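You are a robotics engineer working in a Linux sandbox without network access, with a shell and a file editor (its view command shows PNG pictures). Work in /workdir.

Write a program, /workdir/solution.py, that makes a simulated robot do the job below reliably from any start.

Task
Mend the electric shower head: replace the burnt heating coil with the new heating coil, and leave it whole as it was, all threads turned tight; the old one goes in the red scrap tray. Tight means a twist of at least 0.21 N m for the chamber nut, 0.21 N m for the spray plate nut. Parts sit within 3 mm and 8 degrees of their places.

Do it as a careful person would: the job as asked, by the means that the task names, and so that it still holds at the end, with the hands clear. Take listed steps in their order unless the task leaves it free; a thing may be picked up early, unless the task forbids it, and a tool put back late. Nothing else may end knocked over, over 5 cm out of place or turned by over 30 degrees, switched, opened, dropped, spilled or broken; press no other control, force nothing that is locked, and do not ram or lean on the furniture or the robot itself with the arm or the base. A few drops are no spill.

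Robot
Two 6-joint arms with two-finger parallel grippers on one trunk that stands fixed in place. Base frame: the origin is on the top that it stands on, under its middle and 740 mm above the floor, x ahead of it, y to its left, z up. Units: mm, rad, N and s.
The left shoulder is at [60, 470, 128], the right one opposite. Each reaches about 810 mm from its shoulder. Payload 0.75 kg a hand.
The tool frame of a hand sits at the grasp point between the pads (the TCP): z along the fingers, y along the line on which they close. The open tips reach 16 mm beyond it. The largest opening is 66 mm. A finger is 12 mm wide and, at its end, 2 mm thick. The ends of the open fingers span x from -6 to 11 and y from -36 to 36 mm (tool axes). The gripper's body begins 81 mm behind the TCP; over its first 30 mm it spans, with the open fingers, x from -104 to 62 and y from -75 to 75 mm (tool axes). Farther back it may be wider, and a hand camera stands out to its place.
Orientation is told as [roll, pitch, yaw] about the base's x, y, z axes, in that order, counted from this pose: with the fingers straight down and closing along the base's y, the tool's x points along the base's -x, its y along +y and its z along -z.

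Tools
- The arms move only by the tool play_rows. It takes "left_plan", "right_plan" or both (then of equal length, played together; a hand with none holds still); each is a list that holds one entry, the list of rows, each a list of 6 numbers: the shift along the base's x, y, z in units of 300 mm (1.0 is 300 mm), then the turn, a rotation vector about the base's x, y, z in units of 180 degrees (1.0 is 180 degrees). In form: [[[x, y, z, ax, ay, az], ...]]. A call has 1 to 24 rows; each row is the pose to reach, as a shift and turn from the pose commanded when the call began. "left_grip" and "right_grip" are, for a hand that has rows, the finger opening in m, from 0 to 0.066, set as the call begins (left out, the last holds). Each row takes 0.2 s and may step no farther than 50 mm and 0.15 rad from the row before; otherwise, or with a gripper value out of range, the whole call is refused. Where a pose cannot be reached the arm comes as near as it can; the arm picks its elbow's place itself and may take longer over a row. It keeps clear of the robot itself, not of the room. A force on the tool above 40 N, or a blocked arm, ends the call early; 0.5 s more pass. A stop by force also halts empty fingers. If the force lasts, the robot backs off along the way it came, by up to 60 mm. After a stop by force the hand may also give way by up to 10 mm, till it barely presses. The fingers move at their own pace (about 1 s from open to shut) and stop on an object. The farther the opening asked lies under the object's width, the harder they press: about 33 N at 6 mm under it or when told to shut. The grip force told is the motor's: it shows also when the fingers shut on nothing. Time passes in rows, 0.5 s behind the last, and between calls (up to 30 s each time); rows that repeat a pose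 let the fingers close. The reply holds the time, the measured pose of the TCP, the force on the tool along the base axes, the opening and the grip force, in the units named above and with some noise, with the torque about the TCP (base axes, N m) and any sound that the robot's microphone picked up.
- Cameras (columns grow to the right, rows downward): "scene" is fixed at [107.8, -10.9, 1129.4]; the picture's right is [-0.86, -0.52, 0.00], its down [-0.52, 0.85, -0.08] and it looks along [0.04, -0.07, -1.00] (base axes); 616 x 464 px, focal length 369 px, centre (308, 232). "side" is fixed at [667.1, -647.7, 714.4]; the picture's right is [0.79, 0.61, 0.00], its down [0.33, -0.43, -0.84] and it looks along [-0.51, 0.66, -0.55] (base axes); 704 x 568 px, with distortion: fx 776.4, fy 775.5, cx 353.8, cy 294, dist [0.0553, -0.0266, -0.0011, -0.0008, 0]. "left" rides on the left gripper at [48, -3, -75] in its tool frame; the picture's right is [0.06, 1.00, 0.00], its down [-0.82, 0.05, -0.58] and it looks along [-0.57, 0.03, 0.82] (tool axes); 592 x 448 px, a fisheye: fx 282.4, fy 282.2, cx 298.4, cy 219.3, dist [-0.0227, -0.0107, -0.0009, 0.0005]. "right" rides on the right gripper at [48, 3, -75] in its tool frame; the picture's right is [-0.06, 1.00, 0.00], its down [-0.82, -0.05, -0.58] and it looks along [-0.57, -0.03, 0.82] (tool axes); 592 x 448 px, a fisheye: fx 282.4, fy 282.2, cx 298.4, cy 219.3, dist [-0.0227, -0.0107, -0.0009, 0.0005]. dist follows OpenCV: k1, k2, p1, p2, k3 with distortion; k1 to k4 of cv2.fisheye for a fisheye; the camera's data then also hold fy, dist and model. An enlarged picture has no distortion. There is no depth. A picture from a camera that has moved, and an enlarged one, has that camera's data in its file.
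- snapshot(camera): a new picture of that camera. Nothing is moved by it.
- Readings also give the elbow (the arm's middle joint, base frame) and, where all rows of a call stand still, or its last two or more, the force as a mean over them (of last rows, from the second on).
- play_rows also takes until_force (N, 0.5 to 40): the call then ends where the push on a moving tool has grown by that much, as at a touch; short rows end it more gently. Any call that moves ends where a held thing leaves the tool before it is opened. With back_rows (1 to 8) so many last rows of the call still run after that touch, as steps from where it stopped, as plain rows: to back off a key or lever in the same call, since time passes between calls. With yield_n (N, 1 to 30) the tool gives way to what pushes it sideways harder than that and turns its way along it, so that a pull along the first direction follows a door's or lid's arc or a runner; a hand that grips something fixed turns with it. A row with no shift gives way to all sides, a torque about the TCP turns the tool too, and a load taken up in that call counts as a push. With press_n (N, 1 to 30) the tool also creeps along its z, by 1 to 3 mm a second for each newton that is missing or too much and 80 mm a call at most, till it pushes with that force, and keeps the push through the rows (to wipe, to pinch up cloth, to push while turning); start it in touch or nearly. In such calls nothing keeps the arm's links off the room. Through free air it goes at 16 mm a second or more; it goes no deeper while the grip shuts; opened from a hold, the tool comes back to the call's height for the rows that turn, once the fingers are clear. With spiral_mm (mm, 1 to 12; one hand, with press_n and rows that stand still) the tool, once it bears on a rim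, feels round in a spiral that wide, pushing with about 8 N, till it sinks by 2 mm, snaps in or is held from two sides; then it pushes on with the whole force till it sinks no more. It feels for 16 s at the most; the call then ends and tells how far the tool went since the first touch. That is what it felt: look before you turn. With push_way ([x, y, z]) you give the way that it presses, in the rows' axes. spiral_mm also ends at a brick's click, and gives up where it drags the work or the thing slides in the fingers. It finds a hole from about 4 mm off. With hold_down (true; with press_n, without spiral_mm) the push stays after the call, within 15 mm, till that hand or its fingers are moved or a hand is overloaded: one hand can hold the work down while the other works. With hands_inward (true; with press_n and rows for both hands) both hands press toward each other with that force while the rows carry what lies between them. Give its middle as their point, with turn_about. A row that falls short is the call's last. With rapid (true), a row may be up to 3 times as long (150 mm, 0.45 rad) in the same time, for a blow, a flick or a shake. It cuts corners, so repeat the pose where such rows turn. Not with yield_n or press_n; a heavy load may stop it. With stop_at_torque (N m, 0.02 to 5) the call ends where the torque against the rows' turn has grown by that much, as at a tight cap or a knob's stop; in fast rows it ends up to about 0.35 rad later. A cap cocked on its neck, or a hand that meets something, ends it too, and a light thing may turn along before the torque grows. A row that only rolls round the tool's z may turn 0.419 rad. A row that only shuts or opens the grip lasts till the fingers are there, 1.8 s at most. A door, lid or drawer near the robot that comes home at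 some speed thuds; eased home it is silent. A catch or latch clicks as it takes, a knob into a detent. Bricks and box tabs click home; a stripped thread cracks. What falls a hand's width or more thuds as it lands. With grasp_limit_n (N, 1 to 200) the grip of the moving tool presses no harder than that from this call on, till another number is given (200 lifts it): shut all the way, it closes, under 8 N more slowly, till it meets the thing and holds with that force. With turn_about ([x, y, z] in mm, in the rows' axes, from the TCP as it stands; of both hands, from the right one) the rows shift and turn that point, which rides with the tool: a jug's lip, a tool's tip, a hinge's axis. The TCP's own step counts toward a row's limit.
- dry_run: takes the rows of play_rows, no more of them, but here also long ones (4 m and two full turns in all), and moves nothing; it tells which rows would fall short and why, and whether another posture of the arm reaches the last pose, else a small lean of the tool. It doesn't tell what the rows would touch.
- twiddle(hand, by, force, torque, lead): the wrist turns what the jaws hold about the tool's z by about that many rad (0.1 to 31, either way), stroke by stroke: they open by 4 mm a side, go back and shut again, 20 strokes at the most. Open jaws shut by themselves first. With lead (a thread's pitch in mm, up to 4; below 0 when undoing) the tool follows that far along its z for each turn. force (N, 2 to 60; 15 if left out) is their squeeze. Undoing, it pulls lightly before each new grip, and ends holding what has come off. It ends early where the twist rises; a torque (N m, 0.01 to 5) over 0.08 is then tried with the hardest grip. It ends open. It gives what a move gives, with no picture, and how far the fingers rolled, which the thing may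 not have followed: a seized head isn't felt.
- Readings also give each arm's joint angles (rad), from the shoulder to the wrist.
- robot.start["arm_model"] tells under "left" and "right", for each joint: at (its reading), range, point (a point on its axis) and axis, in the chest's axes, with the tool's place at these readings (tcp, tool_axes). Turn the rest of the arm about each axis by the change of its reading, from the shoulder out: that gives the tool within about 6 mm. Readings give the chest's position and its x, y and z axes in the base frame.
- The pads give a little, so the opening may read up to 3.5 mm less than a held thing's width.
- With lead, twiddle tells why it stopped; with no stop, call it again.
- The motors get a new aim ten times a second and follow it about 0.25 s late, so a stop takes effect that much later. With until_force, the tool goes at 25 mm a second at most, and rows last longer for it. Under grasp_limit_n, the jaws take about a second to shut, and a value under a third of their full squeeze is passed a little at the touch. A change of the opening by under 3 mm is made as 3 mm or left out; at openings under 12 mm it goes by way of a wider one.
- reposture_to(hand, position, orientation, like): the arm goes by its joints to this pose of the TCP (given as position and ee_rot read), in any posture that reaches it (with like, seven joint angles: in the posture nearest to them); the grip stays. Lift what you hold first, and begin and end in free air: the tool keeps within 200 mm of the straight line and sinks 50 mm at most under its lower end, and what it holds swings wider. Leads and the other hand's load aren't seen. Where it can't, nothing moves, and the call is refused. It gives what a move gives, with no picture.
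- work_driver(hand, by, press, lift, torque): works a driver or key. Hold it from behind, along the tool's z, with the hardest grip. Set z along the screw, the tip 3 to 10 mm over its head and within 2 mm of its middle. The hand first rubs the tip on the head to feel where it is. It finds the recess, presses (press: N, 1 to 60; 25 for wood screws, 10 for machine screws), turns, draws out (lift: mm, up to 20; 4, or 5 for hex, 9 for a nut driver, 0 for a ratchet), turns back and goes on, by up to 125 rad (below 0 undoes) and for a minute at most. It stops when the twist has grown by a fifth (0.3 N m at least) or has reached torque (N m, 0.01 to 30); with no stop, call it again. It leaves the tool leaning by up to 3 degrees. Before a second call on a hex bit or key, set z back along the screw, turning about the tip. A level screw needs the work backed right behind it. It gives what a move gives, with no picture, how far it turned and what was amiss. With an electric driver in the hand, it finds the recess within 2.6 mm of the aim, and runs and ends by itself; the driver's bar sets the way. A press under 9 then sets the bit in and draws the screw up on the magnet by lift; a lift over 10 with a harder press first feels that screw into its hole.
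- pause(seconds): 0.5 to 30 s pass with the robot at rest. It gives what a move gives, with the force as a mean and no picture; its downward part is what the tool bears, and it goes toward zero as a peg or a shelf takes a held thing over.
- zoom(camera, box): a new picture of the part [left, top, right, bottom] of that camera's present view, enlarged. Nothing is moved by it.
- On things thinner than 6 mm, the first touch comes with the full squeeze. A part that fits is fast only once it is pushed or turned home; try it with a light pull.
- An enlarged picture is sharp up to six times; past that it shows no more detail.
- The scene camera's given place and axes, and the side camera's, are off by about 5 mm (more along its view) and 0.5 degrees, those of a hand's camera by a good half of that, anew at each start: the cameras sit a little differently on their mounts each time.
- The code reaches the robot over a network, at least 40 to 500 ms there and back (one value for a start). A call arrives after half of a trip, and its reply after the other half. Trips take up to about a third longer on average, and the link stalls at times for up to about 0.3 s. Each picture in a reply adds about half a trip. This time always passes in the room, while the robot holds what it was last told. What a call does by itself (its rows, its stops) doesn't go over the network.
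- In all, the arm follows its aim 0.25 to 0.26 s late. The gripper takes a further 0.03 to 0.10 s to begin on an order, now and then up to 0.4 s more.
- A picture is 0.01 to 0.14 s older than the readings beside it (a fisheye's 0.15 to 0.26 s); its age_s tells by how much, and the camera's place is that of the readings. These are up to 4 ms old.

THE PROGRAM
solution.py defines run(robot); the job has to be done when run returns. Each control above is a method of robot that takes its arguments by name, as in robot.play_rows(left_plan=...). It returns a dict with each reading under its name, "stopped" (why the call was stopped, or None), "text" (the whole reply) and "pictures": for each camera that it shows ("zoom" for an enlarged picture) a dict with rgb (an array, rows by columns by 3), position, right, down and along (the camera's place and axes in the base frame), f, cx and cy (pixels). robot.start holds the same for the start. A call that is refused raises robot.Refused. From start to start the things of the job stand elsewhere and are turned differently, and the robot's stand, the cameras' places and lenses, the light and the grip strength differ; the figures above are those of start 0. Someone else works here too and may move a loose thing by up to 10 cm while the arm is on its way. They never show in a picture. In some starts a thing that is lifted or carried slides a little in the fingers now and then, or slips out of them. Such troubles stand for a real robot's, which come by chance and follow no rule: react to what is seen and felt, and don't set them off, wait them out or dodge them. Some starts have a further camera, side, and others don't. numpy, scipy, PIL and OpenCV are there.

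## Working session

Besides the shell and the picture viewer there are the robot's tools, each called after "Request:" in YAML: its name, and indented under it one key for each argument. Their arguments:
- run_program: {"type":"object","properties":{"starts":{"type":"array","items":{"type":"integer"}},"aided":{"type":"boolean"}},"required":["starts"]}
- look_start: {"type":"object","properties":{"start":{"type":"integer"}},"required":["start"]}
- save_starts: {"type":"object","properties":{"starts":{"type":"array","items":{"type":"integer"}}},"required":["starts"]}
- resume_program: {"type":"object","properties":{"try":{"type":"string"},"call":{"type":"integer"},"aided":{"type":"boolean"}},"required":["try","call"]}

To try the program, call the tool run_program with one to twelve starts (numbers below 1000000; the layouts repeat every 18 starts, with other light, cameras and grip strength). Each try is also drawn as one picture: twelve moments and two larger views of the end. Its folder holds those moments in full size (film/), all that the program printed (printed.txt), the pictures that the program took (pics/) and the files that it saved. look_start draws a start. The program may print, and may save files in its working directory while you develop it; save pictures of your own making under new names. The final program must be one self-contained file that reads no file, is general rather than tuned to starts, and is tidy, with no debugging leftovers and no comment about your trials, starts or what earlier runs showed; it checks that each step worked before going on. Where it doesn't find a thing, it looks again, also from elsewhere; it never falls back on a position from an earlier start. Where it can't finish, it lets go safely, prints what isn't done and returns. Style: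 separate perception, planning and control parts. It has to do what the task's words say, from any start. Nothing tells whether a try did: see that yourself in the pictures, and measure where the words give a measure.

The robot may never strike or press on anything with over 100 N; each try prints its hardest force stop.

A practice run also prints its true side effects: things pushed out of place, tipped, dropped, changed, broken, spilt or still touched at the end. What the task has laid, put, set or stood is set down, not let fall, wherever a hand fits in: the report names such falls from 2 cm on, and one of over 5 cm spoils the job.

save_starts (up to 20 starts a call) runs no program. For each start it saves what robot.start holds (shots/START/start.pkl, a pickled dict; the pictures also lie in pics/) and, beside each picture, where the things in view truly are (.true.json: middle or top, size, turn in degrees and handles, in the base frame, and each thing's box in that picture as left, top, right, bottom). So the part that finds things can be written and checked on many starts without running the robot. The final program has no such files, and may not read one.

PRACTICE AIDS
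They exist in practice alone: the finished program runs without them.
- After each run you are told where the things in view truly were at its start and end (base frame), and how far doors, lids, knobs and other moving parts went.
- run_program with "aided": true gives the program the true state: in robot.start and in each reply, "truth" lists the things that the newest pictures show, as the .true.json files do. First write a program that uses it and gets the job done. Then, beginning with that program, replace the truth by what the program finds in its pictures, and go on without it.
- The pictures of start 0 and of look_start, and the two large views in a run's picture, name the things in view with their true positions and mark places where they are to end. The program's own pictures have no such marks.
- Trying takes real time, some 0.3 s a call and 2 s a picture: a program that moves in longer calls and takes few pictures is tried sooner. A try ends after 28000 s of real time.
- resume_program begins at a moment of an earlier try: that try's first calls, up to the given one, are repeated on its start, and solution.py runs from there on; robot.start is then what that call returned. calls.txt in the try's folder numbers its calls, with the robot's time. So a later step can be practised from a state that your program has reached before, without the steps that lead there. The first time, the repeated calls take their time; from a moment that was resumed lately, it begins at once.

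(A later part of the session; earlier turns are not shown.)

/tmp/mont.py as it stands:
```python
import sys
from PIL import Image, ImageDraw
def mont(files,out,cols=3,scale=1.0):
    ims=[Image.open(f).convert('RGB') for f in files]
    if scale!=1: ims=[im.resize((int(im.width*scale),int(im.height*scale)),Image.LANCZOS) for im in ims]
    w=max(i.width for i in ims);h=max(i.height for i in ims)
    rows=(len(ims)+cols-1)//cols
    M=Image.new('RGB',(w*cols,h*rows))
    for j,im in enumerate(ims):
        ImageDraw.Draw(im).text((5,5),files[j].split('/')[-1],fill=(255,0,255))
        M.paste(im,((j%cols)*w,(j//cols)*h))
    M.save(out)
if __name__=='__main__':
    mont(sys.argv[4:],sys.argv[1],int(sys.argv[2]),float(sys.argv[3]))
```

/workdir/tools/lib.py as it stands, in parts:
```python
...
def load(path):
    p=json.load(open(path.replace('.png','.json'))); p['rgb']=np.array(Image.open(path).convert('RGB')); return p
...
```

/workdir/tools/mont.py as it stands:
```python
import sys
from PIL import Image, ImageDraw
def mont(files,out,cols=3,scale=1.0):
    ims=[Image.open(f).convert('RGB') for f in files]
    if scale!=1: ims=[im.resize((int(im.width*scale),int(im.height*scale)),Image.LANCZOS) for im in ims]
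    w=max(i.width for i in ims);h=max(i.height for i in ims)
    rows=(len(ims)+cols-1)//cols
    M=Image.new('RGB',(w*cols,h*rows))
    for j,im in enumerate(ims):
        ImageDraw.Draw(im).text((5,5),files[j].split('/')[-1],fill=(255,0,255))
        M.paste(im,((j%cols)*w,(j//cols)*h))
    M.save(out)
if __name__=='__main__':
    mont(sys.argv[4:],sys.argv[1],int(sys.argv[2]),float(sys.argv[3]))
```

```bash
cd /workdir; cat exp/e9.py exp/e8.py exp/e7.py; ls runs/016_start2 runs/016_start2/pics | head -80; cat runs/016_start2/trace.txt | cut -c1-260 | head -80
```

```text
def experiment(robot):
    L,face=restore(); L._read(robot.start)
    f=L.facing(face.p); c=np.array([126.6,15.3,0])
    goto(L,Pose(at_height(c,160),tool_axes(f)),tries=1); goto(L,Pose(at_height(c,74),tool_axes(f)),pace=8,tries=3)
    L.grip(0,15); say(*rd(L)); L.look()
    p=L.pose; L.move(p.shifted(UP*30),pace=4); L.look(); tall()
    L.move(p.shifted(UP*120),pace=6); L.look(); tall()
    spot=np.array([240,320,0.]); carry(L,Pose(spot+UP*(p.p[2]-22),tool_axes(L.facing(spot))),195); L.look(); tall()
    L.grip(66); L.move(L.pose.shifted(UP*60),pace=10); L.look(); tall()
    L.move(L.pose.shifted(UP*70))
    photos(L,c+UP*55,40,(105,)); tall()
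    p=c-130*heading(f)+UP*110; L.move(Pose(p+UP*50,tool_axes(f,0.3)),Pose(p,tool_axes(f,0.5))); L.play([L.aim]); v=L.look(); L.look(v.box_round(c+UP*70,70)); L.move(Pose(p+UP*50,tool_axes(f,0.3)))
    goto(L,Pose(at_height(c,160),tool_axes(f)),tries=1); goto(L,Pose(at_height(c,70),tool_axes(f)),pace=8,tries=3)
    stash('atcoil',(L,face))
    L.grip(0,12); say(*rd(L)); L.look()
    p=L.pose; L.move(p.shifted(UP*30),pace=4); L.look(); tall()
    L.move(p.shifted(UP*120),pace=6); L.look(); tall()
    spot=np.array([300,100,0.]); carry(L,Pose(spot+UP*(p.p[2]-25),tool_axes(L.facing(spot))),190); L.look(); tall()
    L.grip(66); L.move(L.pose.shifted(UP*60),pace=10); v=L.look(); L.look(v.box_round(spot+UP*20,35)); tall()
    p=spot-90*heading(f)+UP*80; L.move(Pose(p+UP*30,tool_axes(f,0.3)),Pose(p,tool_axes(f,0.3))); L.play([L.aim]); v=L.look(); L.look(v.box_round(spot+UP*20,35))
    L.move(L.pose.shifted(UP*90))
    photos(L,c+UP*45,50,(115,)); tall()
    p=c-130*heading(f)+UP*110; L.move(Pose(p+UP*50,tool_axes(f,0.3)),Pose(p,tool_axes(f,0.5))); L.play([L.aim]); v=L.look(); L.look(v.box_round(c+UP*70,70)); L.move(Pose(p+UP*50,tool_axes(f,0.3)))
    stash('bare',(L,face))


def experiment(robot):
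    L=Arm(robot,'left'); Rr=Arm(robot,'right'); park(Rr); park(L)
    L.look(); robot.snapshot(camera='scene')
    T=robot.truth['spray plate']
    plate=Pose(at_height(T['centre'],PLATE_TOP),turn(UP*np.radians(T['yaw'])))
    plate=survey(L,plate,0.3)
    f=L.facing(plate.p); R=tool_axes(f)
    goto(L,Pose(at_height(plate.p,160),R),tries=0)
    v=L.look(); face=find_plate_holes(v,plate,10)[0]; say('face',face.p,face.axis)
    goto(L,Pose(at_height(face.p,136),R),pace=8)
    L.grip(0,200); say('grip',*rd(L),L.reply['left_gripper_force']); z0=L.pose.p[2]
    def steps(tag,d,n):
        out=[]; q0=L.q[5]
        for k in range(n):
            L.roll(L.aim[5]+d); out.append('%.0f/%.0f'%((L.aim-L.q)[5]*1000,(L.q[5]-q0)*1000))
            if z0-L.pose.p[2]>2: break
        L.look(); say(tag,' '.join(out),'F %.1f'%L.reply['left_force'][2],'sink %.1f'%(z0-L.pose.p[2]),L.width,t1('spray plate nut')[:2],t1('shower head body')[:2])
    L.bear_down(8); steps('undo',0.015,8); steps('undo',0.1,4)
    L.bear_down(4); steps('tight',-0.1,3); steps('tight',-0.03,14)
    L.roll(L.q[5]); L.bear_down(8); steps('tight',-0.03,8)
    L.roll(L.q[5]); L.bear_down(12); steps('tight',-0.03,8)
    L.roll(L.q[5]); steps('undo',0.015,8); steps('undo',0.1,4)


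def experiment(robot):
    L,face=restore(); L._read(robot.start)
    f=L.facing(face.p); c=np.array([123.4,11.0,0])
    goto(L,Pose(at_height(c,160),tool_axes(f-2.8)),tries=1); goto(L,Pose(at_height(c,91),tool_axes(f-2.8)),pace=8,tries=5)
    stash('atbrass',(L,face))
    L.grip(0,200); say('grip',*rd(L))
    L.bear_down(15)
    def rep():
        L.look(); say(*rd(L),'lag %.0f'%((L.aim-L.q)[5]*1000),t1('chamber nut')[:3],t1('shower head body')[:3])
    rep()
    for d in [0.02]*5+[0.05]*4+[0.3]*3+[1.0]*2:
        L.roll(L.aim[5]+d,hold=2); rep()
    L.bear_down(0); rep(); L.bear_down(15); rep()
    for d in [-1.0]*2+[-0.3]*3+[-0.05]*4+[-0.02]*14:
        L.roll(L.aim[5]+d,hold=2); rep()
    L.roll(L.q[5]); rep()
    for d in [0.02]*10:
        L.roll(L.aim[5]+d,hold=2); rep()
runs/016_start2:
calls.txt
film
film.png
log.pkl
pics
printed.txt
solution.py
state_0409_atcoil.pkl
state_0449_bare.pkl
trace.txt

runs/016_start2/pics:
413_zoom.json
413_zoom.png
421_left.json
421_left.png
424_left.json
424_left.png
426_left.json
426_left.png
433_left.json
433_left.png
436_left.json
436_left.png
440_left.json
440_left.png
441_zoom.json
441_zoom.png
445_left.json
445_left.png
446_zoom.json
446_zoom.png
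449_left.json
449_left.png
450_zoom.json
450_zoom.png
453_left.json
453_left.png
454_zoom.json
454_zoom.png
464_left.json
464_left.png
466_left.json
466_left.png
469_left.json
469_left.png
476_left.json
476_left.png
479_left.json
479_left.png
480_zoom.json
480_zoom.png
483_left.json
483_left.png
484_zoom.json
484_zoom.png
488_left.json
488_left.png
489_zoom.json
489_zoom.png
492_left.json
492_left.png
493_zoom.json
493_zoom.png
497_left.json
497_left.png
498_zoom.json
498_zoom.png
501_left.json
501_left.png
502_zoom.json
502_zoom.png
[365 478s] goto [126.6  15.3 160. ] first [ 2.62  0.76 -5.45] then [-1.36  0.54 -0.85] tilt 0.34 False 1 slack [-4.  1.  1. -6. -8. -1.  6. 30. 20.  3.  6.  2.]
[368 483s] goto [126.6  15.3  74. ] first [-0.44 -0.65 -1.49] then [0.36 0.09 0.64] tilt 0.26 True 2 slack [-3.  5. -1. -6. -6. -4.  6. 30. 19.  2.  7.  2.]
[370 486s] [126.67  14.99  76.04] w 48.6 F [ 0.68 -5.33  0.08] T [ 0.12 -0.02 -0.04] q6 0.020 lean 0.20
[373 489s]    truth shower head body {'centre': [113.0, 34.0, 64.0], 'size': [120.0, 166.0, 128.0], 'yaw': 35.0, 'tilt': 0, 'foot_top_z': [0.0, 128.0]}
[373 489s]    truth spreader bowl {'centre': [132.0, 259.0, 28.0], 'size': [110.0, 110.0, 55.0], 'yaw': 8.0, 'tilt': 0, 'foot_top_z': [0.0, 55.0]}
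[373 489s]    truth spray plate {'centre': [251.0, 199.0, 13.0], 'size': [110.0, 110.0, 26.0], 'yaw': 24.0, 'tilt': 0, 'foot_top_z': [0.0, 26.0]}
[373 489s]    truth new heating coil {'centre': [30.0, -317.0, 17.0], 'size': [38.0, 36.0, 40.0], 'yaw': 170.0, 'tilt': 93, 'foot_top_z': [-7.0, 42.0]}
[373 489s]    truth spray plate nut {'centre': [141.0, 151.0, 7.0], 'size': [30.0, 29.0, 14.0], 'yaw': 163.0, 'tilt': 0, 'foot_top_z': [0.0, 14.0]}
[373 489s]    truth heating chamber {'centre': [127.0, 14.0, 77.0], 'size': [49.0, 49.0, 50.0], 'yaw': 37.0, 'tilt': 0, 'foot_top_z': [52.0, 103.0]}
[373 489s]    truth chamber nut {'centre': [216.0, 103.0, 6.0], 'size': [32.0, 30.0, 12.0], 'yaw': 80.0, 'tilt': 0, 'foot_top_z': [0.0, 12.0]}
[373 489s]    truth burnt heating coil {'centre': [127.0, 15.0, 45.0], 'size': [38.0, 36.0, 40.0], 'yaw': 35.0, 'tilt': 0, 'foot_top_z': [25.0, 65.0]}
[375 493s]    truth shower head body {'centre': [113.0, 34.0, 64.0], 'size': [120.0, 166.0, 128.0], 'yaw': 35.0, 'tilt': 0, 'foot_top_z': [0.0, 128.0]}
[375 493s]    truth spreader bowl {'centre': [132.0, 259.0, 28.0], 'size': [110.0, 110.0, 55.0], 'yaw': 8.0, 'tilt': 0, 'foot_top_z': [0.0, 55.0]}
[375 493s]    truth spray plate {'centre': [251.0, 199.0, 13.0], 'size': [110.0, 110.0, 26.0], 'yaw': 24.0, 'tilt': 0, 'foot_top_z': [0.0, 26.0]}
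[375 493s]    truth new heating coil {'centre': [30.0, -317.0, 17.0], 'size': [38.0, 36.0, 40.0], 'yaw': 170.0, 'tilt': 93, 'foot_top_z': [-7.0, 42.0]}
[375 493s]    truth spray plate nut {'centre': [141.0, 151.0, 7.0], 'size': [30.0, 29.0, 14.0], 'yaw': 163.0, 'tilt': 0, 'foot_top_z': [0.0, 14.0]}
[375 493s]    truth heating chamber {'centre': [127.0, 14.0, 169.0], 'size': [49.0, 49.0, 50.0], 'yaw': 36.0, 'tilt': 0, 'foot_top_z': [143.0, 194.0]}
[375 493s]    truth chamber nut {'centre': [216.0, 103.0, 6.0], 'size': [32.0, 30.0, 12.0], 'yaw': 80.0, 'tilt': 0, 'foot_top_z': [0.0, 12.0]}
[375 493s]    truth burnt heating coil {'centre': [127.0, 15.0, 45.0], 'size': [38.0, 36.0, 40.0], 'yaw': 35.0, 'tilt': 0, 'foot_top_z': [25.0, 65.0]}
[382 504s]    truth shower head body {'centre': [113.0, 34.0, 64.0], 'size': [120.0, 166.0, 128.0], 'yaw': 35.0, 'tilt': 0, 'foot_top_z': [0.0, 128.0]}
[382 504s]    truth spreader bowl {'centre': [132.0, 259.0, 28.0], 'size': [110.0, 110.0, 55.0], 'yaw': 8.0, 'tilt': 0, 'foot_top_z': [0.0, 55.0]}
[382 504s]    truth spray plate {'centre': [251.0, 199.0, 13.0], 'size': [110.0, 110.0, 26.0], 'yaw': 24.0, 'tilt': 0, 'foot_top_z': [0.0, 26.0]}
[382 504s]    truth new heating coil {'centre': [30.0, -317.0, 17.0], 'size': [38.0, 36.0, 40.0], 'yaw': 170.0, 'tilt': 93, 'foot_top_z': [-7.0, 42.0]}
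[382 504s]    truth spray plate nut {'centre': [141.0, 151.0, 7.0], 'size': [30.0, 29.0, 14.0], 'yaw': 163.0, 'tilt': 0, 'foot_top_z': [0.0, 14.0]}
[382 504s]    truth heating chamber {'centre': [244.0, 320.0, 27.0], 'size': [49.0, 49.0, 50.0], 'yaw': 79.0, 'tilt': 0, 'foot_top_z': [2.0, 52.0]}
[382 504s]    truth chamber nut {'centre': [216.0, 103.0, 6.0], 'size': [32.0, 30.0, 12.0], 'yaw': 80.0, 'tilt': 0, 'foot_top_z': [0.0, 12.0]}
[382 504s]    truth burnt heating coil {'centre': [127.0, 15.0, 45.0], 'size': [38.0, 36.0, 40.0], 'yaw': 35.0, 'tilt': 0, 'foot_top_z': [25.0, 65.0]}
[385 508s]    truth shower head body {'centre': [113.0, 34.0, 64.0], 'size': [120.0, 166.0, 128.0], 'yaw': 35.0, 'tilt': 0, 'foot_top_z': [0.0, 128.0]}
[385 508s]    truth spreader bowl {'centre': [132.0, 259.0, 28.0], 'size': [110.0, 110.0, 55.0], 'yaw': 8.0, 'tilt': 0, 'foot_top_z': [0.0, 55.0]}
[385 508s]    truth spray plate {'centre': [251.0, 199.0, 13.0], 'size': [110.0, 110.0, 26.0], 'yaw': 24.0, 'tilt': 0, 'foot_top_z': [0.0, 26.0]}
[385 508s]    truth new heating coil {'centre': [30.0, -317.0, 17.0], 'size': [38.0, 36.0, 40.0], 'yaw': 170.0, 'tilt': 93, 'foot_top_z': [-7.0, 42.0]}
[385 508s]    truth spray plate nut {'centre': [141.0, 151.0, 7.0], 'size': [30.0, 29.0, 14.0], 'yaw': 163.0, 'tilt': 0, 'foot_top_z': [0.0, 14.0]}
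[385 508s]    truth heating chamber {'centre': [244.0, 320.0, 25.0], 'size': [49.0, 49.0, 50.0], 'yaw': 79.0, 'tilt': 0, 'foot_top_z': [0.0, 50.0]}
[385 508s]    truth chamber nut {'centre': [216.0, 103.0, 6.0], 'size': [32.0, 30.0, 12.0], 'yaw': 80.0, 'tilt': 0, 'foot_top_z': [0.0, 12.0]}
[385 508s]    truth burnt heating coil {'centre': [127.0, 15.0, 45.0], 'size': [38.0, 36.0, 40.0], 'yaw': 35.0, 'tilt': 0, 'foot_top_z': [25.0, 65.0]}
[390 514s] photo [126.6  15.3  55. ] 0
[394 516s] photo [126.6  15.3  55. ] 70
[398 519s] photo [126.6  15.3  55. ] -45
[398 519s]    truth shower head body {'centre': [113.0, 34.0, 64.0], 'size': [120.0, 166.0, 128.0], 'yaw': 35.0, 'tilt': 0, 'foot_top_z': [0.0, 128.0]}
[398 519s]    truth spreader bowl {'centre': [132.0, 259.0, 28.0], 'size': [110.0, 110.0, 55.0], 'yaw': 8.0, 'tilt': 0, 'foot_top_z': [0.0, 55.0]}
[398 519s]    truth spray plate {'centre': [251.0, 199.0, 13.0], 'size': [110.0, 110.0, 26.0], 'yaw': 24.0, 'tilt': 0, 'foot_top_z': [0.0, 26.0]}
[398 519s]    truth new heating coil {'centre': [30.0, -317.0, 17.0], 'size': [38.0, 36.0, 40.0], 'yaw': 170.0, 'tilt': 93, 'foot_top_z': [-7.0, 42.0]}
[398 519s]    truth spray plate nut {'centre': [141.0, 151.0, 7.0], 'size': [30.0, 29.0, 14.0], 'yaw': 163.0, 'tilt': 0, 'foot_top_z': [0.0, 14.0]}
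[398 519s]    truth heating chamber {'centre': [244.0, 320.0, 25.0], 'size': [49.0, 49.0, 50.0], 'yaw': 79.0, 'tilt': 0, 'foot_top_z': [0.0, 50.0]}
[398 519s]    truth chamber nut {'centre': [216.0, 103.0, 6.0], 'size': [32.0, 30.0, 12.0], 'yaw': 80.0, 'tilt': 0, 'foot_top_z': [0.0, 12.0]}
[398 519s]    truth burnt heating coil {'centre': [127.0, 15.0, 45.0], 'size': [38.0, 36.0, 40.0], 'yaw': 35.0, 'tilt': 0, 'foot_top_z': [25.0, 65.0]}
[405 528s] goto [126.6  15.3 160. ] first [-1.97  1.34  0.63] then [ 0.02 -3.33  0.68] tilt 0.76 False 1 slack [-6.  2. -2. -1. -8. -8.  8. 20. 21.  4.  6. -3.]
[409 535s] goto [126.6  15.3  70. ] first [ 2.97  0.79 -3.52] then [-1.52  1.15 -2.99] tilt 0.52 False 3 slack [-4.  4. -0. -1. -5. -4.  7. 32. 19.  4.  3.  0.]
[409 535s] == stash atcoil
[411 539s] [125.93  18.07  68.1 ] w 32.3 F [ 0.82 -3.83 -0.22] T [ 0.01 -0.08 -0.03] q6 0.022 lean 0.68
[414 542s]    truth shower head body {'centre': [112.0, 34.0, 87.0], 'size': [120.0, 166.0, 128.0], 'yaw': 35.0, 'tilt': 1, 'foot_top_z': [22.0, 153.0]}
[414 542s]    truth spreader bowl {'centre': [132.0, 259.0, 28.0], 'size': [110.0, 110.0, 55.0], 'yaw': 8.0, 'tilt': 0, 'foot_top_z': [0.0, 55.0]}
[414 542s]    truth spray plate {'centre': [251.0, 199.0, 13.0], 'size': [110.0, 110.0, 26.0], 'yaw': 24.0, 'tilt': 0, 'foot_top_z': [0.0, 26.0]}
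[414 542s]    truth new heating coil {'centre': [30.0, -317.0, 17.0], 'size': [38.0, 36.0, 40.0], 'yaw': 170.0, 'tilt': 93, 'foot_top_z': [-7.0, 42.0]}
[414 542s]    truth spray plate nut {'centre': [141.0, 151.0, 7.0], 'size': [30.0, 29.0, 14.0], 'yaw': 163.0, 'tilt': 0, 'foot_top_z': [0.0, 14.0]}
[414 542s]    truth heating chamber {'centre': [244.0, 320.0, 25.0], 'size': [49.0, 49.0, 50.0], 'yaw': 79.0, 'tilt': 0, 'foot_top_z': [0.0, 50.0]}
[414 542s]    truth chamber nut {'centre': [216.0, 103.0, 6.0], 'size': [32.0, 30.0, 12.0], 'yaw': 80.0, 'tilt': 0, 'foot_top_z': [0.0, 12.0]}
[414 542s]    truth burnt heating coil {'centre': [125.0, 15.0, 69.0], 'size': [38.0, 36.0, 40.0], 'yaw': 35.0, 'tilt': 1, 'foot_top_z': [48.0, 89.0]}
[416 546s]    truth shower head body {'centre': [114.0, 34.0, 185.0], 'size': [120.0, 166.0, 128.0], 'yaw': 35.0, 'tilt': 2, 'foot_top_z': [118.0, 253.0]}
[416 546s]    truth spreader bowl {'centre': [132.0, 259.0, 28.0], 'size': [110.0, 110.0, 55.0], 'yaw': 8.0, 'tilt': 0, 'foot_top_z': [0.0, 55.0]}
[416 546s]    truth spray plate {'centre': [251.0, 199.0, 13.0], 'size': [110.0, 110.0, 26.0], 'yaw': 24.0, 'tilt': 0, 'foot_top_z': [0.0, 26.0]}
[416 546s]    truth new heating coil {'centre': [30.0, -317.0, 17.0], 'size': [38.0, 36.0, 40.0], 'yaw': 170.0, 'tilt': 93, 'foot_top_z': [-7.0, 42.0]}
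[416 546s]    truth spray plate nut {'centre': [141.0, 151.0, 7.0], 'size': [30.0, 29.0, 14.0], 'yaw': 163.0, 'tilt': 0, 'foot_top_z': [0.0, 14.0]}
[416 546s]    truth heating chamber {'centre': [244.0, 320.0, 25.0], 'size': [49.0, 49.0, 50.0], 'yaw': 79.0, 'tilt': 0, 'foot_top_z': [0.0, 50.0]}
[416 546s]    truth chamber nut {'centre': [216.0, 103.0, 6.0], 'size': [32.0, 30.0, 12.0], 'yaw': 80.0, 'tilt': 0, 'foot_top_z': [0.0, 12.0]}
[416 546s]    truth burnt heating coil {'centre': [128.0, 14.0, 167.0], 'size': [38.0, 36.0, 40.0], 'yaw': 35.0, 'tilt': 2, 'foot_top_z': [146.0, 188.0]}
[423 558s]    truth shower head body {'centre': [280.0, 105.0, 64.0], 'size': [120.0, 166.0, 128.0], 'yaw': 59.0, 'tilt': 0, 'foot_top_z': [0.0, 128.0]}
[423 558s]    truth spreader bowl {'centre': [132.0, 259.0, 28.0], 'size': [110.0, 110.0, 55.0], 'yaw': 8.0, 'tilt': 0, 'foot_top_z': [0.0, 55.0]}
[423 558s]    truth spray plate {'centre': [251.0, 199.0, 13.0], 'size': [110.0, 110.0, 26.0], 'yaw': 24.0, 'tilt': 0, 'foot_top_z': [0.0, 26.0]}
[423 558s]    truth new heating coil {'centre': [30.0, -317.0, 17.0], 'size': [38.0, 36.0, 40.0], 'yaw': 170.0, 'tilt': 93, 'foot_top_z': [-7.0, 42.0]}
[423 558s]    truth spray plate nut {'centre': [141.0, 151.0, 7.0], 'size': [30.0, 29.0, 14.0], 'yaw': 163.0, 'tilt': 0, 'foot_top_z': [0.0, 14.0]}
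[423 558s]    truth heating chamber {'centre': [244.0, 320.0, 25.0], 'size': [49.0, 49.0, 50.0], 'yaw': 79.0, 'tilt': 0, 'foot_top_z': [0.0, 50.0]}
[423 558s]    truth chamber nut {'centre': [216.0, 103.0, 6.0], 'size': [32.0, 30.0, 12.0], 'yaw': 80.0, 'tilt': 0, 'foot_top_z': [0.0, 12.0]}
[423 558s]    truth burnt heating coil {'centre': [300.0, 93.0, 45.0], 'size': [38.0, 36.0, 40.0], 'yaw': 59.0, 'tilt': 0, 'foot_top_z': [25.0, 65.0]}
[427 562s]    truth shower head body {'centre': [280.0, 105.0, 64.0], 'size': [120.0, 166.0, 128.0], 'yaw': 59.0, 'tilt': 0, 'foot_top_z': [0.0, 128.0]}
[427 562s]    truth spreader bowl {'centre': [132.0, 259.0, 28.0], 'size': [110.0, 110.0, 55.0], 'yaw': 8.0, 'tilt': 0, 'foot_top_z': [0.0, 55.0]}
[427 562s]    truth spray plate {'centre': [251.0, 199.0, 13.0], 'size': [110.0, 110.0, 26.0], 'yaw': 24.0, 'tilt': 0, 'foot_top_z': [0.0, 26.0]}
[427 562s]    truth new heating coil {'centre': [30.0, -317.0, 17.0], 'size': [38.0, 36.0, 40.0], 'yaw': 170.0, 'tilt': 93, 'foot_top_z': [-7.0, 42.0]}
[427 562s]    truth spray plate nut {'centre': [141.0, 151.0, 7.0], 'size': [30.0, 29.0, 14.0], 'yaw': 163.0, 'tilt': 0, 'foot_top_z': [0.0, 14.0]}
[427 562s]    truth heating chamber {'centre': [244.0, 320.0, 25.0], 'size': [49.0, 49.0, 50.0], 'yaw': 79.0, 'tilt': 0, 'foot_top_z': [0.0, 50.0]}
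```

View /workdir/start0/pics/000_side.png

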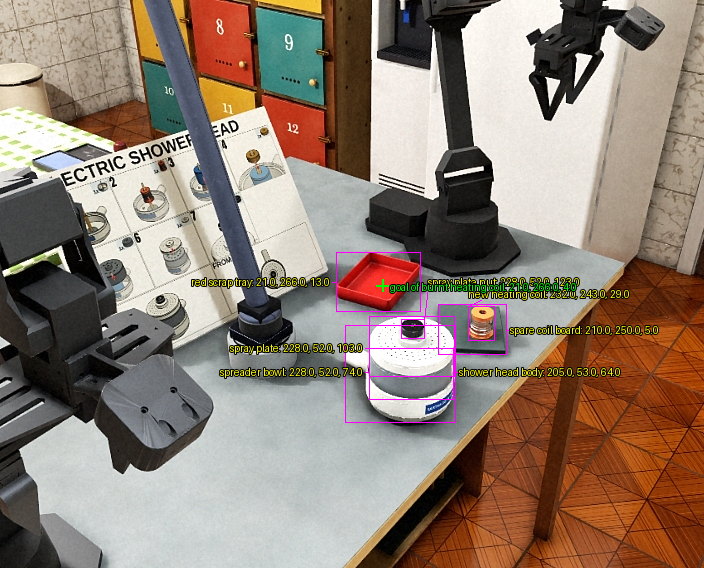

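View /workdir/start0/pics/000_scene.png

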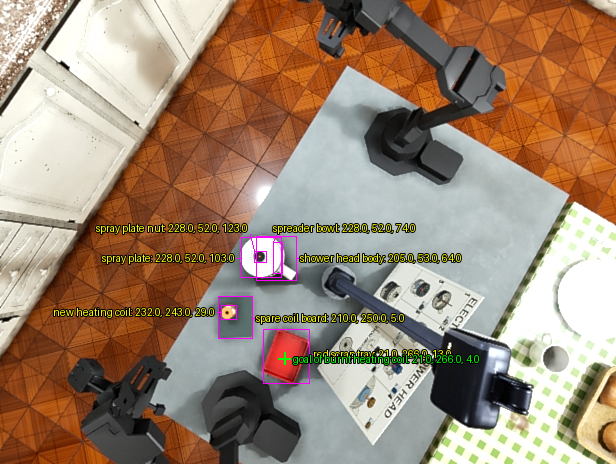

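```bash
cd /workdir; P=runs/016_start2/pics; python3 tools/mont.py v/m.png 3 0.8 $P/441_zoom.png $P/446_zoom.png $P/454_zoom.png $P/480_zoom.png $P/484_zoom.png $P/464_left.png; tail -5 runs/016_start2/calls.txt; cat runs/016_start2/printed.txt
```

```text
445 579.8 s play_rows
446 580.6 s play_rows
447 580.7 s snapshot
448 580.9 s zoom
449 582.2 s play_rows
```

View /workdir/v/m.png

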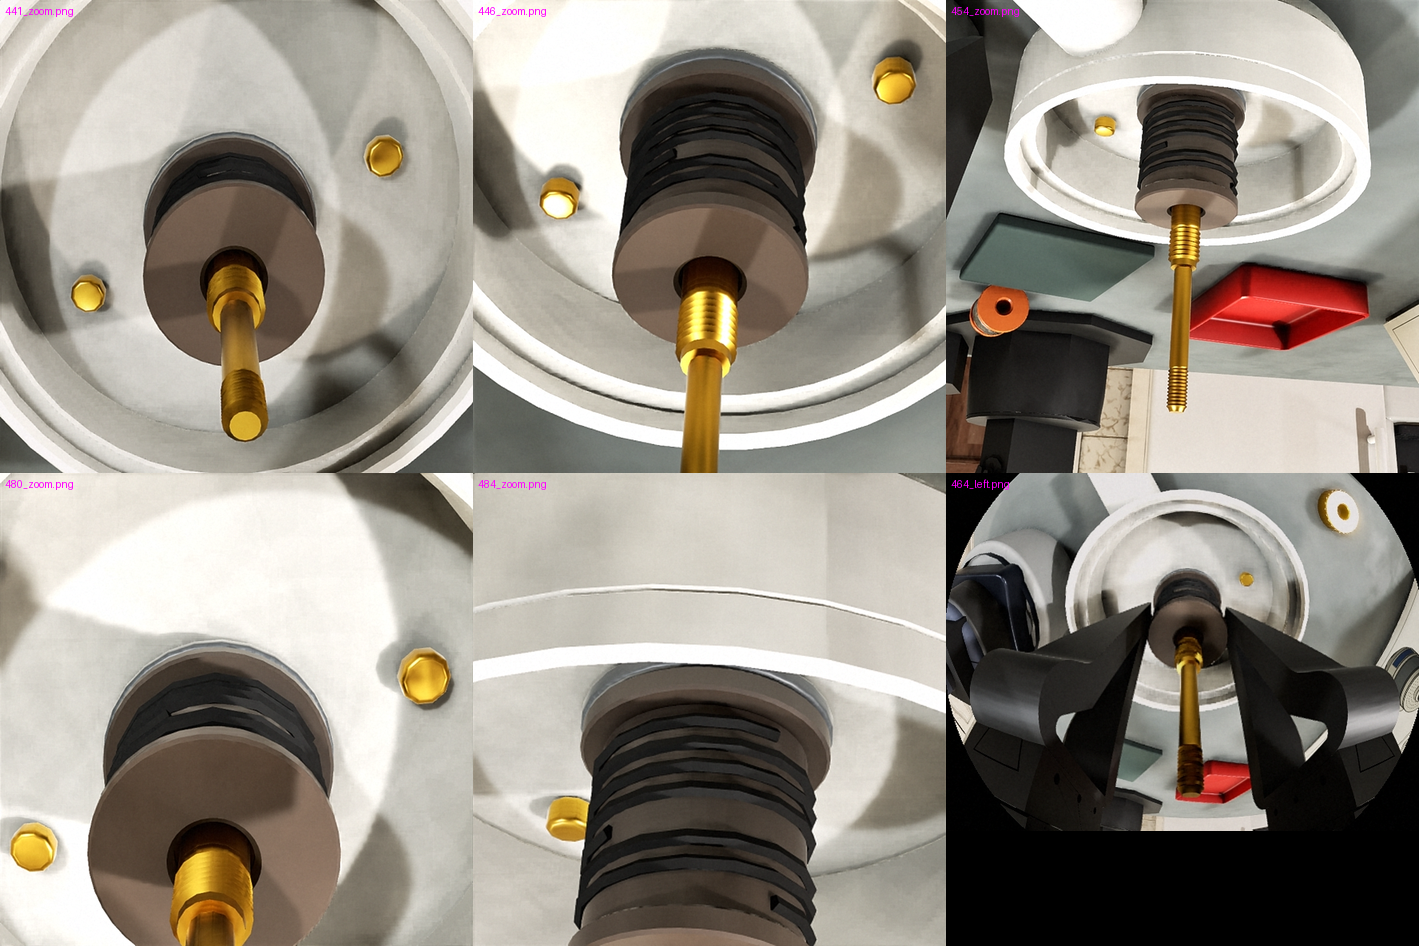

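```bash
cd /workdir; cat exp/e4.py; echo ------; cat exp/e5.py; echo -----; cat exp/e6.py; echo; grep -v truth runs/013_start2/trace.txt | cut -c1-200 | head -40
```

```text
def experiment(robot):
    L,face=restore(); L._read(robot.start)
    L.roll(0); f=L.facing(face.p)
    goto(L,Pose(at_height(face.p,140),tool_axes(f)))
    L.grip(0,15); say(*rd(L)); 
    p=L.pose; L.move(p.shifted(UP*25),pace=4); L.look(); tall()
    spot=np.array([140,150,0.]); carry(L,Pose(spot+UP*18,tool_axes(L.facing(spot))),175); L.look(); tall()
    L.grip(66); L.move(L.pose.shifted(UP*60),pace=10); photos(L,spot+UP*7,25,(60,)); tall()
    L.move(L.pose.shifted(UP*100))
    photos(L,face.p,65); tall()
    face=find_plate_holes(L.look(),face,10)[0]
    goto(L,Pose(at_height(face.p,150),tool_axes(f))); goto(L,Pose(at_height(face.p,123.5),tool_axes(f)),pace=5)
    stash('atplate',(L,face))
    L.grip(0,20); say(*rd(L)); L.look()
    p=L.pose; L.move(p.shifted(UP*20),pace=4); L.look(); tall()
    L.move(p.shifted(UP*50),pace=6); L.look(); tall()
    spot=np.array([250,200,0.]); carry(L,Pose(spot+UP*33,tool_axes(L.facing(spot))),180); L.look(); tall()
    L.grip(66); L.move(L.pose.shifted(UP*60),pace=10); L.look(); tall()
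    L.move(L.pose.shifted(UP*100))
    photos(L,face.p-UP*15,65,(85,)); tall()
    stash('bowl',(L,face))
------


def experiment(robot):
    L,face=restore(); L._read(robot.start)
    f=L.facing(face.p); c=np.array([123.6,11.0,0])
    goto(L,Pose(at_height(c,150),tool_axes(f)),tries=3); goto(L,Pose(at_height(c,108.5),tool_axes(f)),pace=5,tries=3)
    L.grip(0,20); say(*rd(L)); L.look()
    p=L.pose; L.move(p.shifted(UP*30),pace=4); L.look(); tall()
    L.move(p.shifted(UP*95),pace=6); L.look(); tall()
    spot=np.array([130,260,0.]); carry(L,Pose(spot+UP*62,tool_axes(L.facing(spot))),205); L.look(); tall()
    L.grip(66); L.move(L.pose.shifted(UP*60),pace=10); L.look(); tall()
    L.move(L.pose.shifted(UP*70))
    photos(L,c+UP*70,65,(105,)); tall()
    photos(L,c+UP*75,30,(85,)); tall()
    stash('brass',(L,face))
-----


def experiment(robot):
    L,face=restore(); L._read(robot.start)
    f=L.facing(face.p); c=np.array([123.4,11.0,0])
    goto(L,Pose(at_height(c,160),tool_axes(f-2.8)),tries=1); goto(L,Pose(at_height(c,91),tool_axes(f-2.8)),pace=8,tries=5)
    total=0
    for k in range(7):
        L.grip(0,200); say('grip',*rd(L))
        L.bear_down(15 if k==0 else 8)
        if k==0:
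            for j in range(6):
                L.roll(L.aim[5]+0.02); say(L.twist,'lag %.1f'%((L.aim-L.q)[5]*1000))
        total+=2.8-L.aim[5]
        L.roll(2.8); say(*rd(L))
        L.bear_down(0)
        L.grip(44); say('open',*rd(L))
        L.roll(-2.8); v=L.look(); say('turns %.2f'%(total/6.283),*rd(L),t1('chamber nut'),t1('shower head body'))
        T=robot.truth['chamber nut']; z=T['foot_top_z'][0]
        goal=Pose(at_height(T['centre'],z+19),tool_axes(f-2.8)); n=REC.n
        L.settle(goal,across=1,height=1.5,tries=3); say('settled',L.pose.p-goal.p,REC.n-n)
    L.roll(0); L.grip(0,15); say(*rd(L)); L.look()
    p=L.pose; L.move(p.shifted(UP*15),pace=4); L.look(); tall()
    L.move(Pose(at_height(p.p,160),p.R),pace=6); L.look(); tall()
    spot=np.array([215,105,0.]); carry(L,Pose(spot+UP*18,tool_axes(L.facing(spot))),170); L.look(); tall()
    L.grip(66); L.move(L.pose.shifted(UP*60),pace=10); L.look(); tall()
    L.move(L.pose.shifted(UP*90))
    photos(L,c+UP*75,40,(85,)); tall()
    stash('chamber',(L,face))

[253 324s] goto [123.4  11.  160. ] first [-1.34 -0.49 -2.62] then [ 0.15  0.13 -2.35] tilt 0.25 False 1 slack [-3.  4. -2. -3. -4. -1.  4. 32. 15. -0.  9.  1.]
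[259 333s] goto [123.4  11.   91. ] first [ 0.97  0.46 -0.07] then [ 0.05  1.15 -1.35] tilt 0.26 False 5 slack [-3.  4. -1. -4.  1. -1.  4. 32. 11. -1.  6.  3.]
[261 335s] grip [122.53  13.24  90.66] w 30.8 F [  0.73 -13.04   0.04] T [0.23 0.   0.03] q6 -2.773 lean 0.24
[263 337s] 0.165 lag 21.5
[264 338s] 0.294 lag 39.8
[265 339s] 0.336 lag 35.2
[266 340s] 0.294 lag 39.8
[267 340s] 0.246 lag 32.0
[268 341s] 0.204 lag 29.2
[269 345s] [110.1   17.33  87.07] w 29.8 F [-3.8  1.9 20.7] T [-0.12 -0.06 -0.1 ] q6 2.781 lean 1.82
[271 347s] open [124.76  16.85  86.68] w 43.8 F [ 0.16 -3.51 -0.17] T [ 0.17 -0.02 -0.02] q6 2.801 lean 1.03
[273 351s] turns 0.87 [123.51  16.69  87.3 ] w 43.8 F [-0.6 -0.3 -1.3] T [-0.12  0.07  0.01] q6 -2.796 lean 1.17 ([125.0, 14.0, 78.0], -68.0, 0, [73.0, 84.0], 0) ([112.0, 33.0, 64.0], 33.0, 0, [0.0, 1
[274 352s] settled [-0.19  0.06 -0.16] 1
[276 354s] grip [124.92  13.37  93.12] w 29.8 F [ 0.26 -3.45  0.14] T [0.04 0.02 0.  ] q6 -2.772 lean 0.21
[278 359s] [124.64  12.76  93.02] w 29.7 F [-0.1  1.5 10. ] T [ 0.05  0.25 -0.02] q6 2.790 lean 0.42
[280 362s] open [125.03  13.37  92.91] w 43.7 F [ 0.92 -5.4  -0.11] T [-0.07  0.07  0.  ] q6 2.804 lean 0.32
[282 365s] turns 1.75 [125.38  13.44  93.5 ] w 43.7 F [ 0.5 -2.5  0.4] T [0.15 0.04 0.03] q6 -2.797 lean 0.18 ([125.0, 13.0, 79.0], -107.0, 0, [73.0, 85.0], 0) ([112.0, 33.0, 64.0], 34.0, 0, [0.0, 128
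[282 365s] settled [0.38 0.44 1.5 ] 0
[284 367s] grip [125.14  12.86  93.12] w 30.0 F [ 0.05 -3.82  0.81] T [ 0.26 -0.09  0.03] q6 -2.799 lean 0.46
[286 372s] [124.35  13.07  93.5 ] w 30.0 F [-0.6  0.6  8.8] T [0.03 0.09 0.03] q6 2.789 lean 0.72
[288 375s] open [125.33  13.47  93.6 ] w 44.0 F [ 0.26 -4.19 -0.19] T [-0.27  0.06 -0.02] q6 2.797 lean 0.65
[290 378s] turns 2.65 [124.93  14.63  93.61] w 44.0 F [ 0.2 -3.2 -1.2] T [-0.2  -0.03  0.  ] q6 -2.798 lean 0.29 ([125.0, 13.0, 80.0], -145.0, 0, [74.0, 86.0], 0) ([112.0, 33.0, 64.0], 34.0, 0, [0.0, 
[293 382s] settled [ 0.03 -0.84  0.15] 3
[295 384s] grip [125.42  12.15  93.05] w 30.4 F [-1.63  8.49  0.07] T [-0.35  0.1   0.03] q6 -2.771 lean 0.16
[297 389s] [124.63  12.36  92.74] w 30.1 F [-0.4 -2.2  7.6] T [ 0.22  0.16 -0.04] q6 2.788 lean 0.10
[299 391s] open [125.23  12.57  92.62] w 44.1 F [ 0.15 -0.64 -2.21] T [-0.18  0.08  0.06] q6 2.801 lean 0.24
[301 394s] turns 3.53 [125.61  12.5   93.35] w 44.1 F [ 1.  -7.4  0.9] T [ 0.19 -0.07 -0.04] q6 -2.800 lean 0.27 ([126.0, 14.0, 81.0], 177.0, 0, [75.0, 87.0], 0) ([113.0, 33.0, 64.0], 34.0, 0, [0.0, 1
[302 396s] settled [ 0.57  0.47 -0.85] 1
[304 398s] grip [125.64  15.67  93.06] w 30.7 F [-0.49  2.71 -0.06] T [-0.25  0.02  0.06] q6 -2.800 lean 1.08
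[306 403s] [126.15  15.68  92.34] w 30.2 F [-0.4 -4.1 10.8] T [ 0.12  0.07 -0.02] q6 2.788 lean 0.96
[308 405s] open [126.45  15.78  92.33] w 44.2 F [ 0.78 -6.75  0.1 ] T [0.1  0.09 0.05] q6 2.802 lean 0.98
[310 409s] turns 4.42 [126.72  16.67  93.02] w 44.2 F [ 0.6  2.2 -1.2] T [-0.22  0.01  0.03] q6 -2.795 lean 1.26 ([127.0, 15.0, 82.0], 142.0, 0, [76.0, 87.0], 0) ([114.0, 34.0, 64.0], 35.0, 0, [0.0, 1
[313 412s] settled [ 0.19 -1.04  1.22] 3
[315 415s] grip [127.49  14.16  95.82] w 30.4 F [  1.31 -11.3   -0.15] T [ 0.28 -0.11  0.06] q6 -2.777 lean 0.86
[317 420s] [125.81  14.06  96.01] w 30.2 F [ 0.4 -6.5  8.7] T [ 0.12  0.06 -0.01] q6 2.786 lean 1.05
[319 422s] open [125.89  14.96  95.9 ] w 44.2 F [ 0.61 -5.75 -0.82] T [-0.22  0.05  0.04] q6 2.804 lean 0.79
[321 425s] turns 5.31 [125.12  16.24  95.38] w 44.2 F [ 1.  -3.1 -1.5] T [-0.23  0.06  0.04] q6 -2.791 lean 0.47 ([127.0, 15.0, 82.0], 103.0, 0, [77.0, 88.0], 0) ([113.0, 34.0, 64.0], 35.0, 0, [0.0, 1
[324 429s] settled [-0.33  0.28 -0.69] 3
[326 431s] grip [126.63  15.86  96.15] w 30.9 F [-0.55  9.54 -0.07] T [-0.21 -0.13  0.  ] q6 -2.785 lean 0.34
[328 436s] [126.34  16.06  96.14] w 30.9 F [ 1.7 -7.2 14.8] T [ 0.21  0.25 -0.01] q6 2.795 lean 0.22
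```

```bash
cd /workdir; python3 - <<'E'
import json,glob,numpy as np
for s in range(18):
    T={}
    for f in glob.glob(f'shots/{s}/**/*.true.json',recursive=True):
        d=json.load(open(f))
        for t in (d if isinstance(d,list) else d.get('things',d.get('truth',[]))): T[t['name']]=t
    g=lambda n:(T[n]['centre'][:2],T[n].get('yaw'),T[n].get('tilt')) if n in T else None
    print(s,'stud',g('spray plate nut')[0],'body',g('shower head body')[1],'tray',g('red scrap tray'),'board',g('spare coil board'),'coil',g('new heating coil'),[ (n,t['centre'][:2],t['yaw']) for n,t in T.items() if 'leaf' in n])
E
ls shots/0 shots/0/*
```

```text
0 stud [228.0, 52.0] body 88.0 tray ([21.0, 266.0], 100.0, 0) board ([210.0, 250.0], 123.0, 0) coil ([232.0, 243.0], 145.0, 0) []
1 stud [101.0, 134.0] body -97.0 tray ([215.0, -243.0], -104.0, 0) board ([57.0, -195.0], -59.0, 0) coil ([88.0, -242.0], 135.0, 0) [('shower head leaflet', [439.0, 50.0], -103.0)]
2 stud [135.0, 7.0] body -75.0 tray ([234.0, -273.0], -101.0, 0) board ([71.0, -230.0], -108.0, 0) coil ([30.0, -317.0], 170.0, 93) [('shower head leaflet', [442.0, -99.0], -91.0)]
3 stud [44.0, 150.0] body -103.0 tray ([235.0, -245.0], -95.0, 0) board None coil ([74.0, -270.0], -75.0, 0) [('shower head leaflet', [452.0, 7.0], -79.0)]
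4 stud [146.0, 102.0] body -56.0 tray ([222.0, -216.0], -87.0, 0) board ([83.0, -172.0], -107.0, 0) coil ([59.0, -136.0], -122.0, 0) [('shower head leaflet', [412.0, -14.0], -87.0)]
5 stud [137.0, -22.0] body -91.0 tray ([202.0, -253.0], -85.0, 0) board None coil ([11.0, -281.0], 168.0, 0) []
6 stud [159.0, -17.0] body -126.0 tray ([257.0, -274.0], -104.0, 0) board ([77.0, -283.0], -90.0, 0) coil ([12.0, -241.0], -90.0, 21) []
7 stud [225.0, 76.0] body 110.0 tray ([35.0, 303.0], 90.0, 0) board ([187.0, 279.0], 79.0, 0) coil ([232.0, 254.0], -76.0, 0) []
8 stud [157.0, 96.0] body -63.0 tray ([251.0, -237.0], -81.0, 0) board ([59.0, -224.0], -111.0, 0) coil ([17.0, -149.0], 35.0, 19) [('shower head leaflet', [460.0, 94.0], -75.0)]
9 stud [170.0, 2.0] body -58.0 tray ([226.0, -216.0], -118.0, 0) board None coil ([82.0, -212.0], -77.0, 0) [('shower head leaflet', [452.0, 87.0], -79.0)]
10 stud [155.0, 30.0] body -64.0 tray ([215.0, -277.0], -86.0, 0) board ([41.0, -261.0], -101.0, 0) coil ([41.0, -314.0], 28.0, 0) []
11 stud [138.0, 92.0] body -70.0 tray ([234.0, -221.0], -64.0, 0) board ([77.0, -266.0], -108.0, 0) coil ([14.0, -250.0], 84.0, 19) [('shower head leaflet', [449.0, 60.0], -86.0)]
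12 stud [174.0, 32.0] body -124.0 tray ([266.0, -220.0], -74.0, 0) board ([13.0, -197.0], -110.0, 0) coil ([20.0, -262.0], 94.0, 0) [('shower head leaflet', [449.0, 46.0], -91.0)]
13 stud [208.0, 23.0] body 128.0 tray ([9.0, 274.0], 83.0, 0) board ([237.0, 283.0], 74.0, 0) coil ([208.0, 249.0], 141.0, 0) []
14 stud [52.0, 145.0] body -99.0 tray ([232.0, -218.0], -85.0, 0) board None coil ([84.0, -239.0], 96.0, 23) []
15 stud [146.0, 47.0] body -121.0 tray ([218.0, -235.0], -93.0, 0) board ([21.0, -215.0], -73.0, 0) coil ([12.0, -178.0], 39.0, 0) [('shower head leaflet', [422.0, 38.0], -101.0)]
16 stud [145.0, 16.0] body -44.0 tray ([228.0, -221.0], -95.0, 0) board None coil ([26.0, -224.0], -92.0, 0) [('shower head leaflet', [434.0, -51.0], -100.0)]
17 stud [223.0, 10.0] body 112.0 tray ([25.0, 286.0], 81.0, 0) board ([215.0, 262.0], 116.0, 0) coil ([165.0, 170.0], 132.0, 93) []
shots/0/start.pkl

shots/0:
pics
start.pkl

shots/0/pics:
000_left.json
000_left.png
000_left.true.json
000_right.json
000_right.png
000_right.true.json
000_scene.json
000_scene.png
000_scene.true.json
000_side.json
000_side.png
000_side.true.json
```

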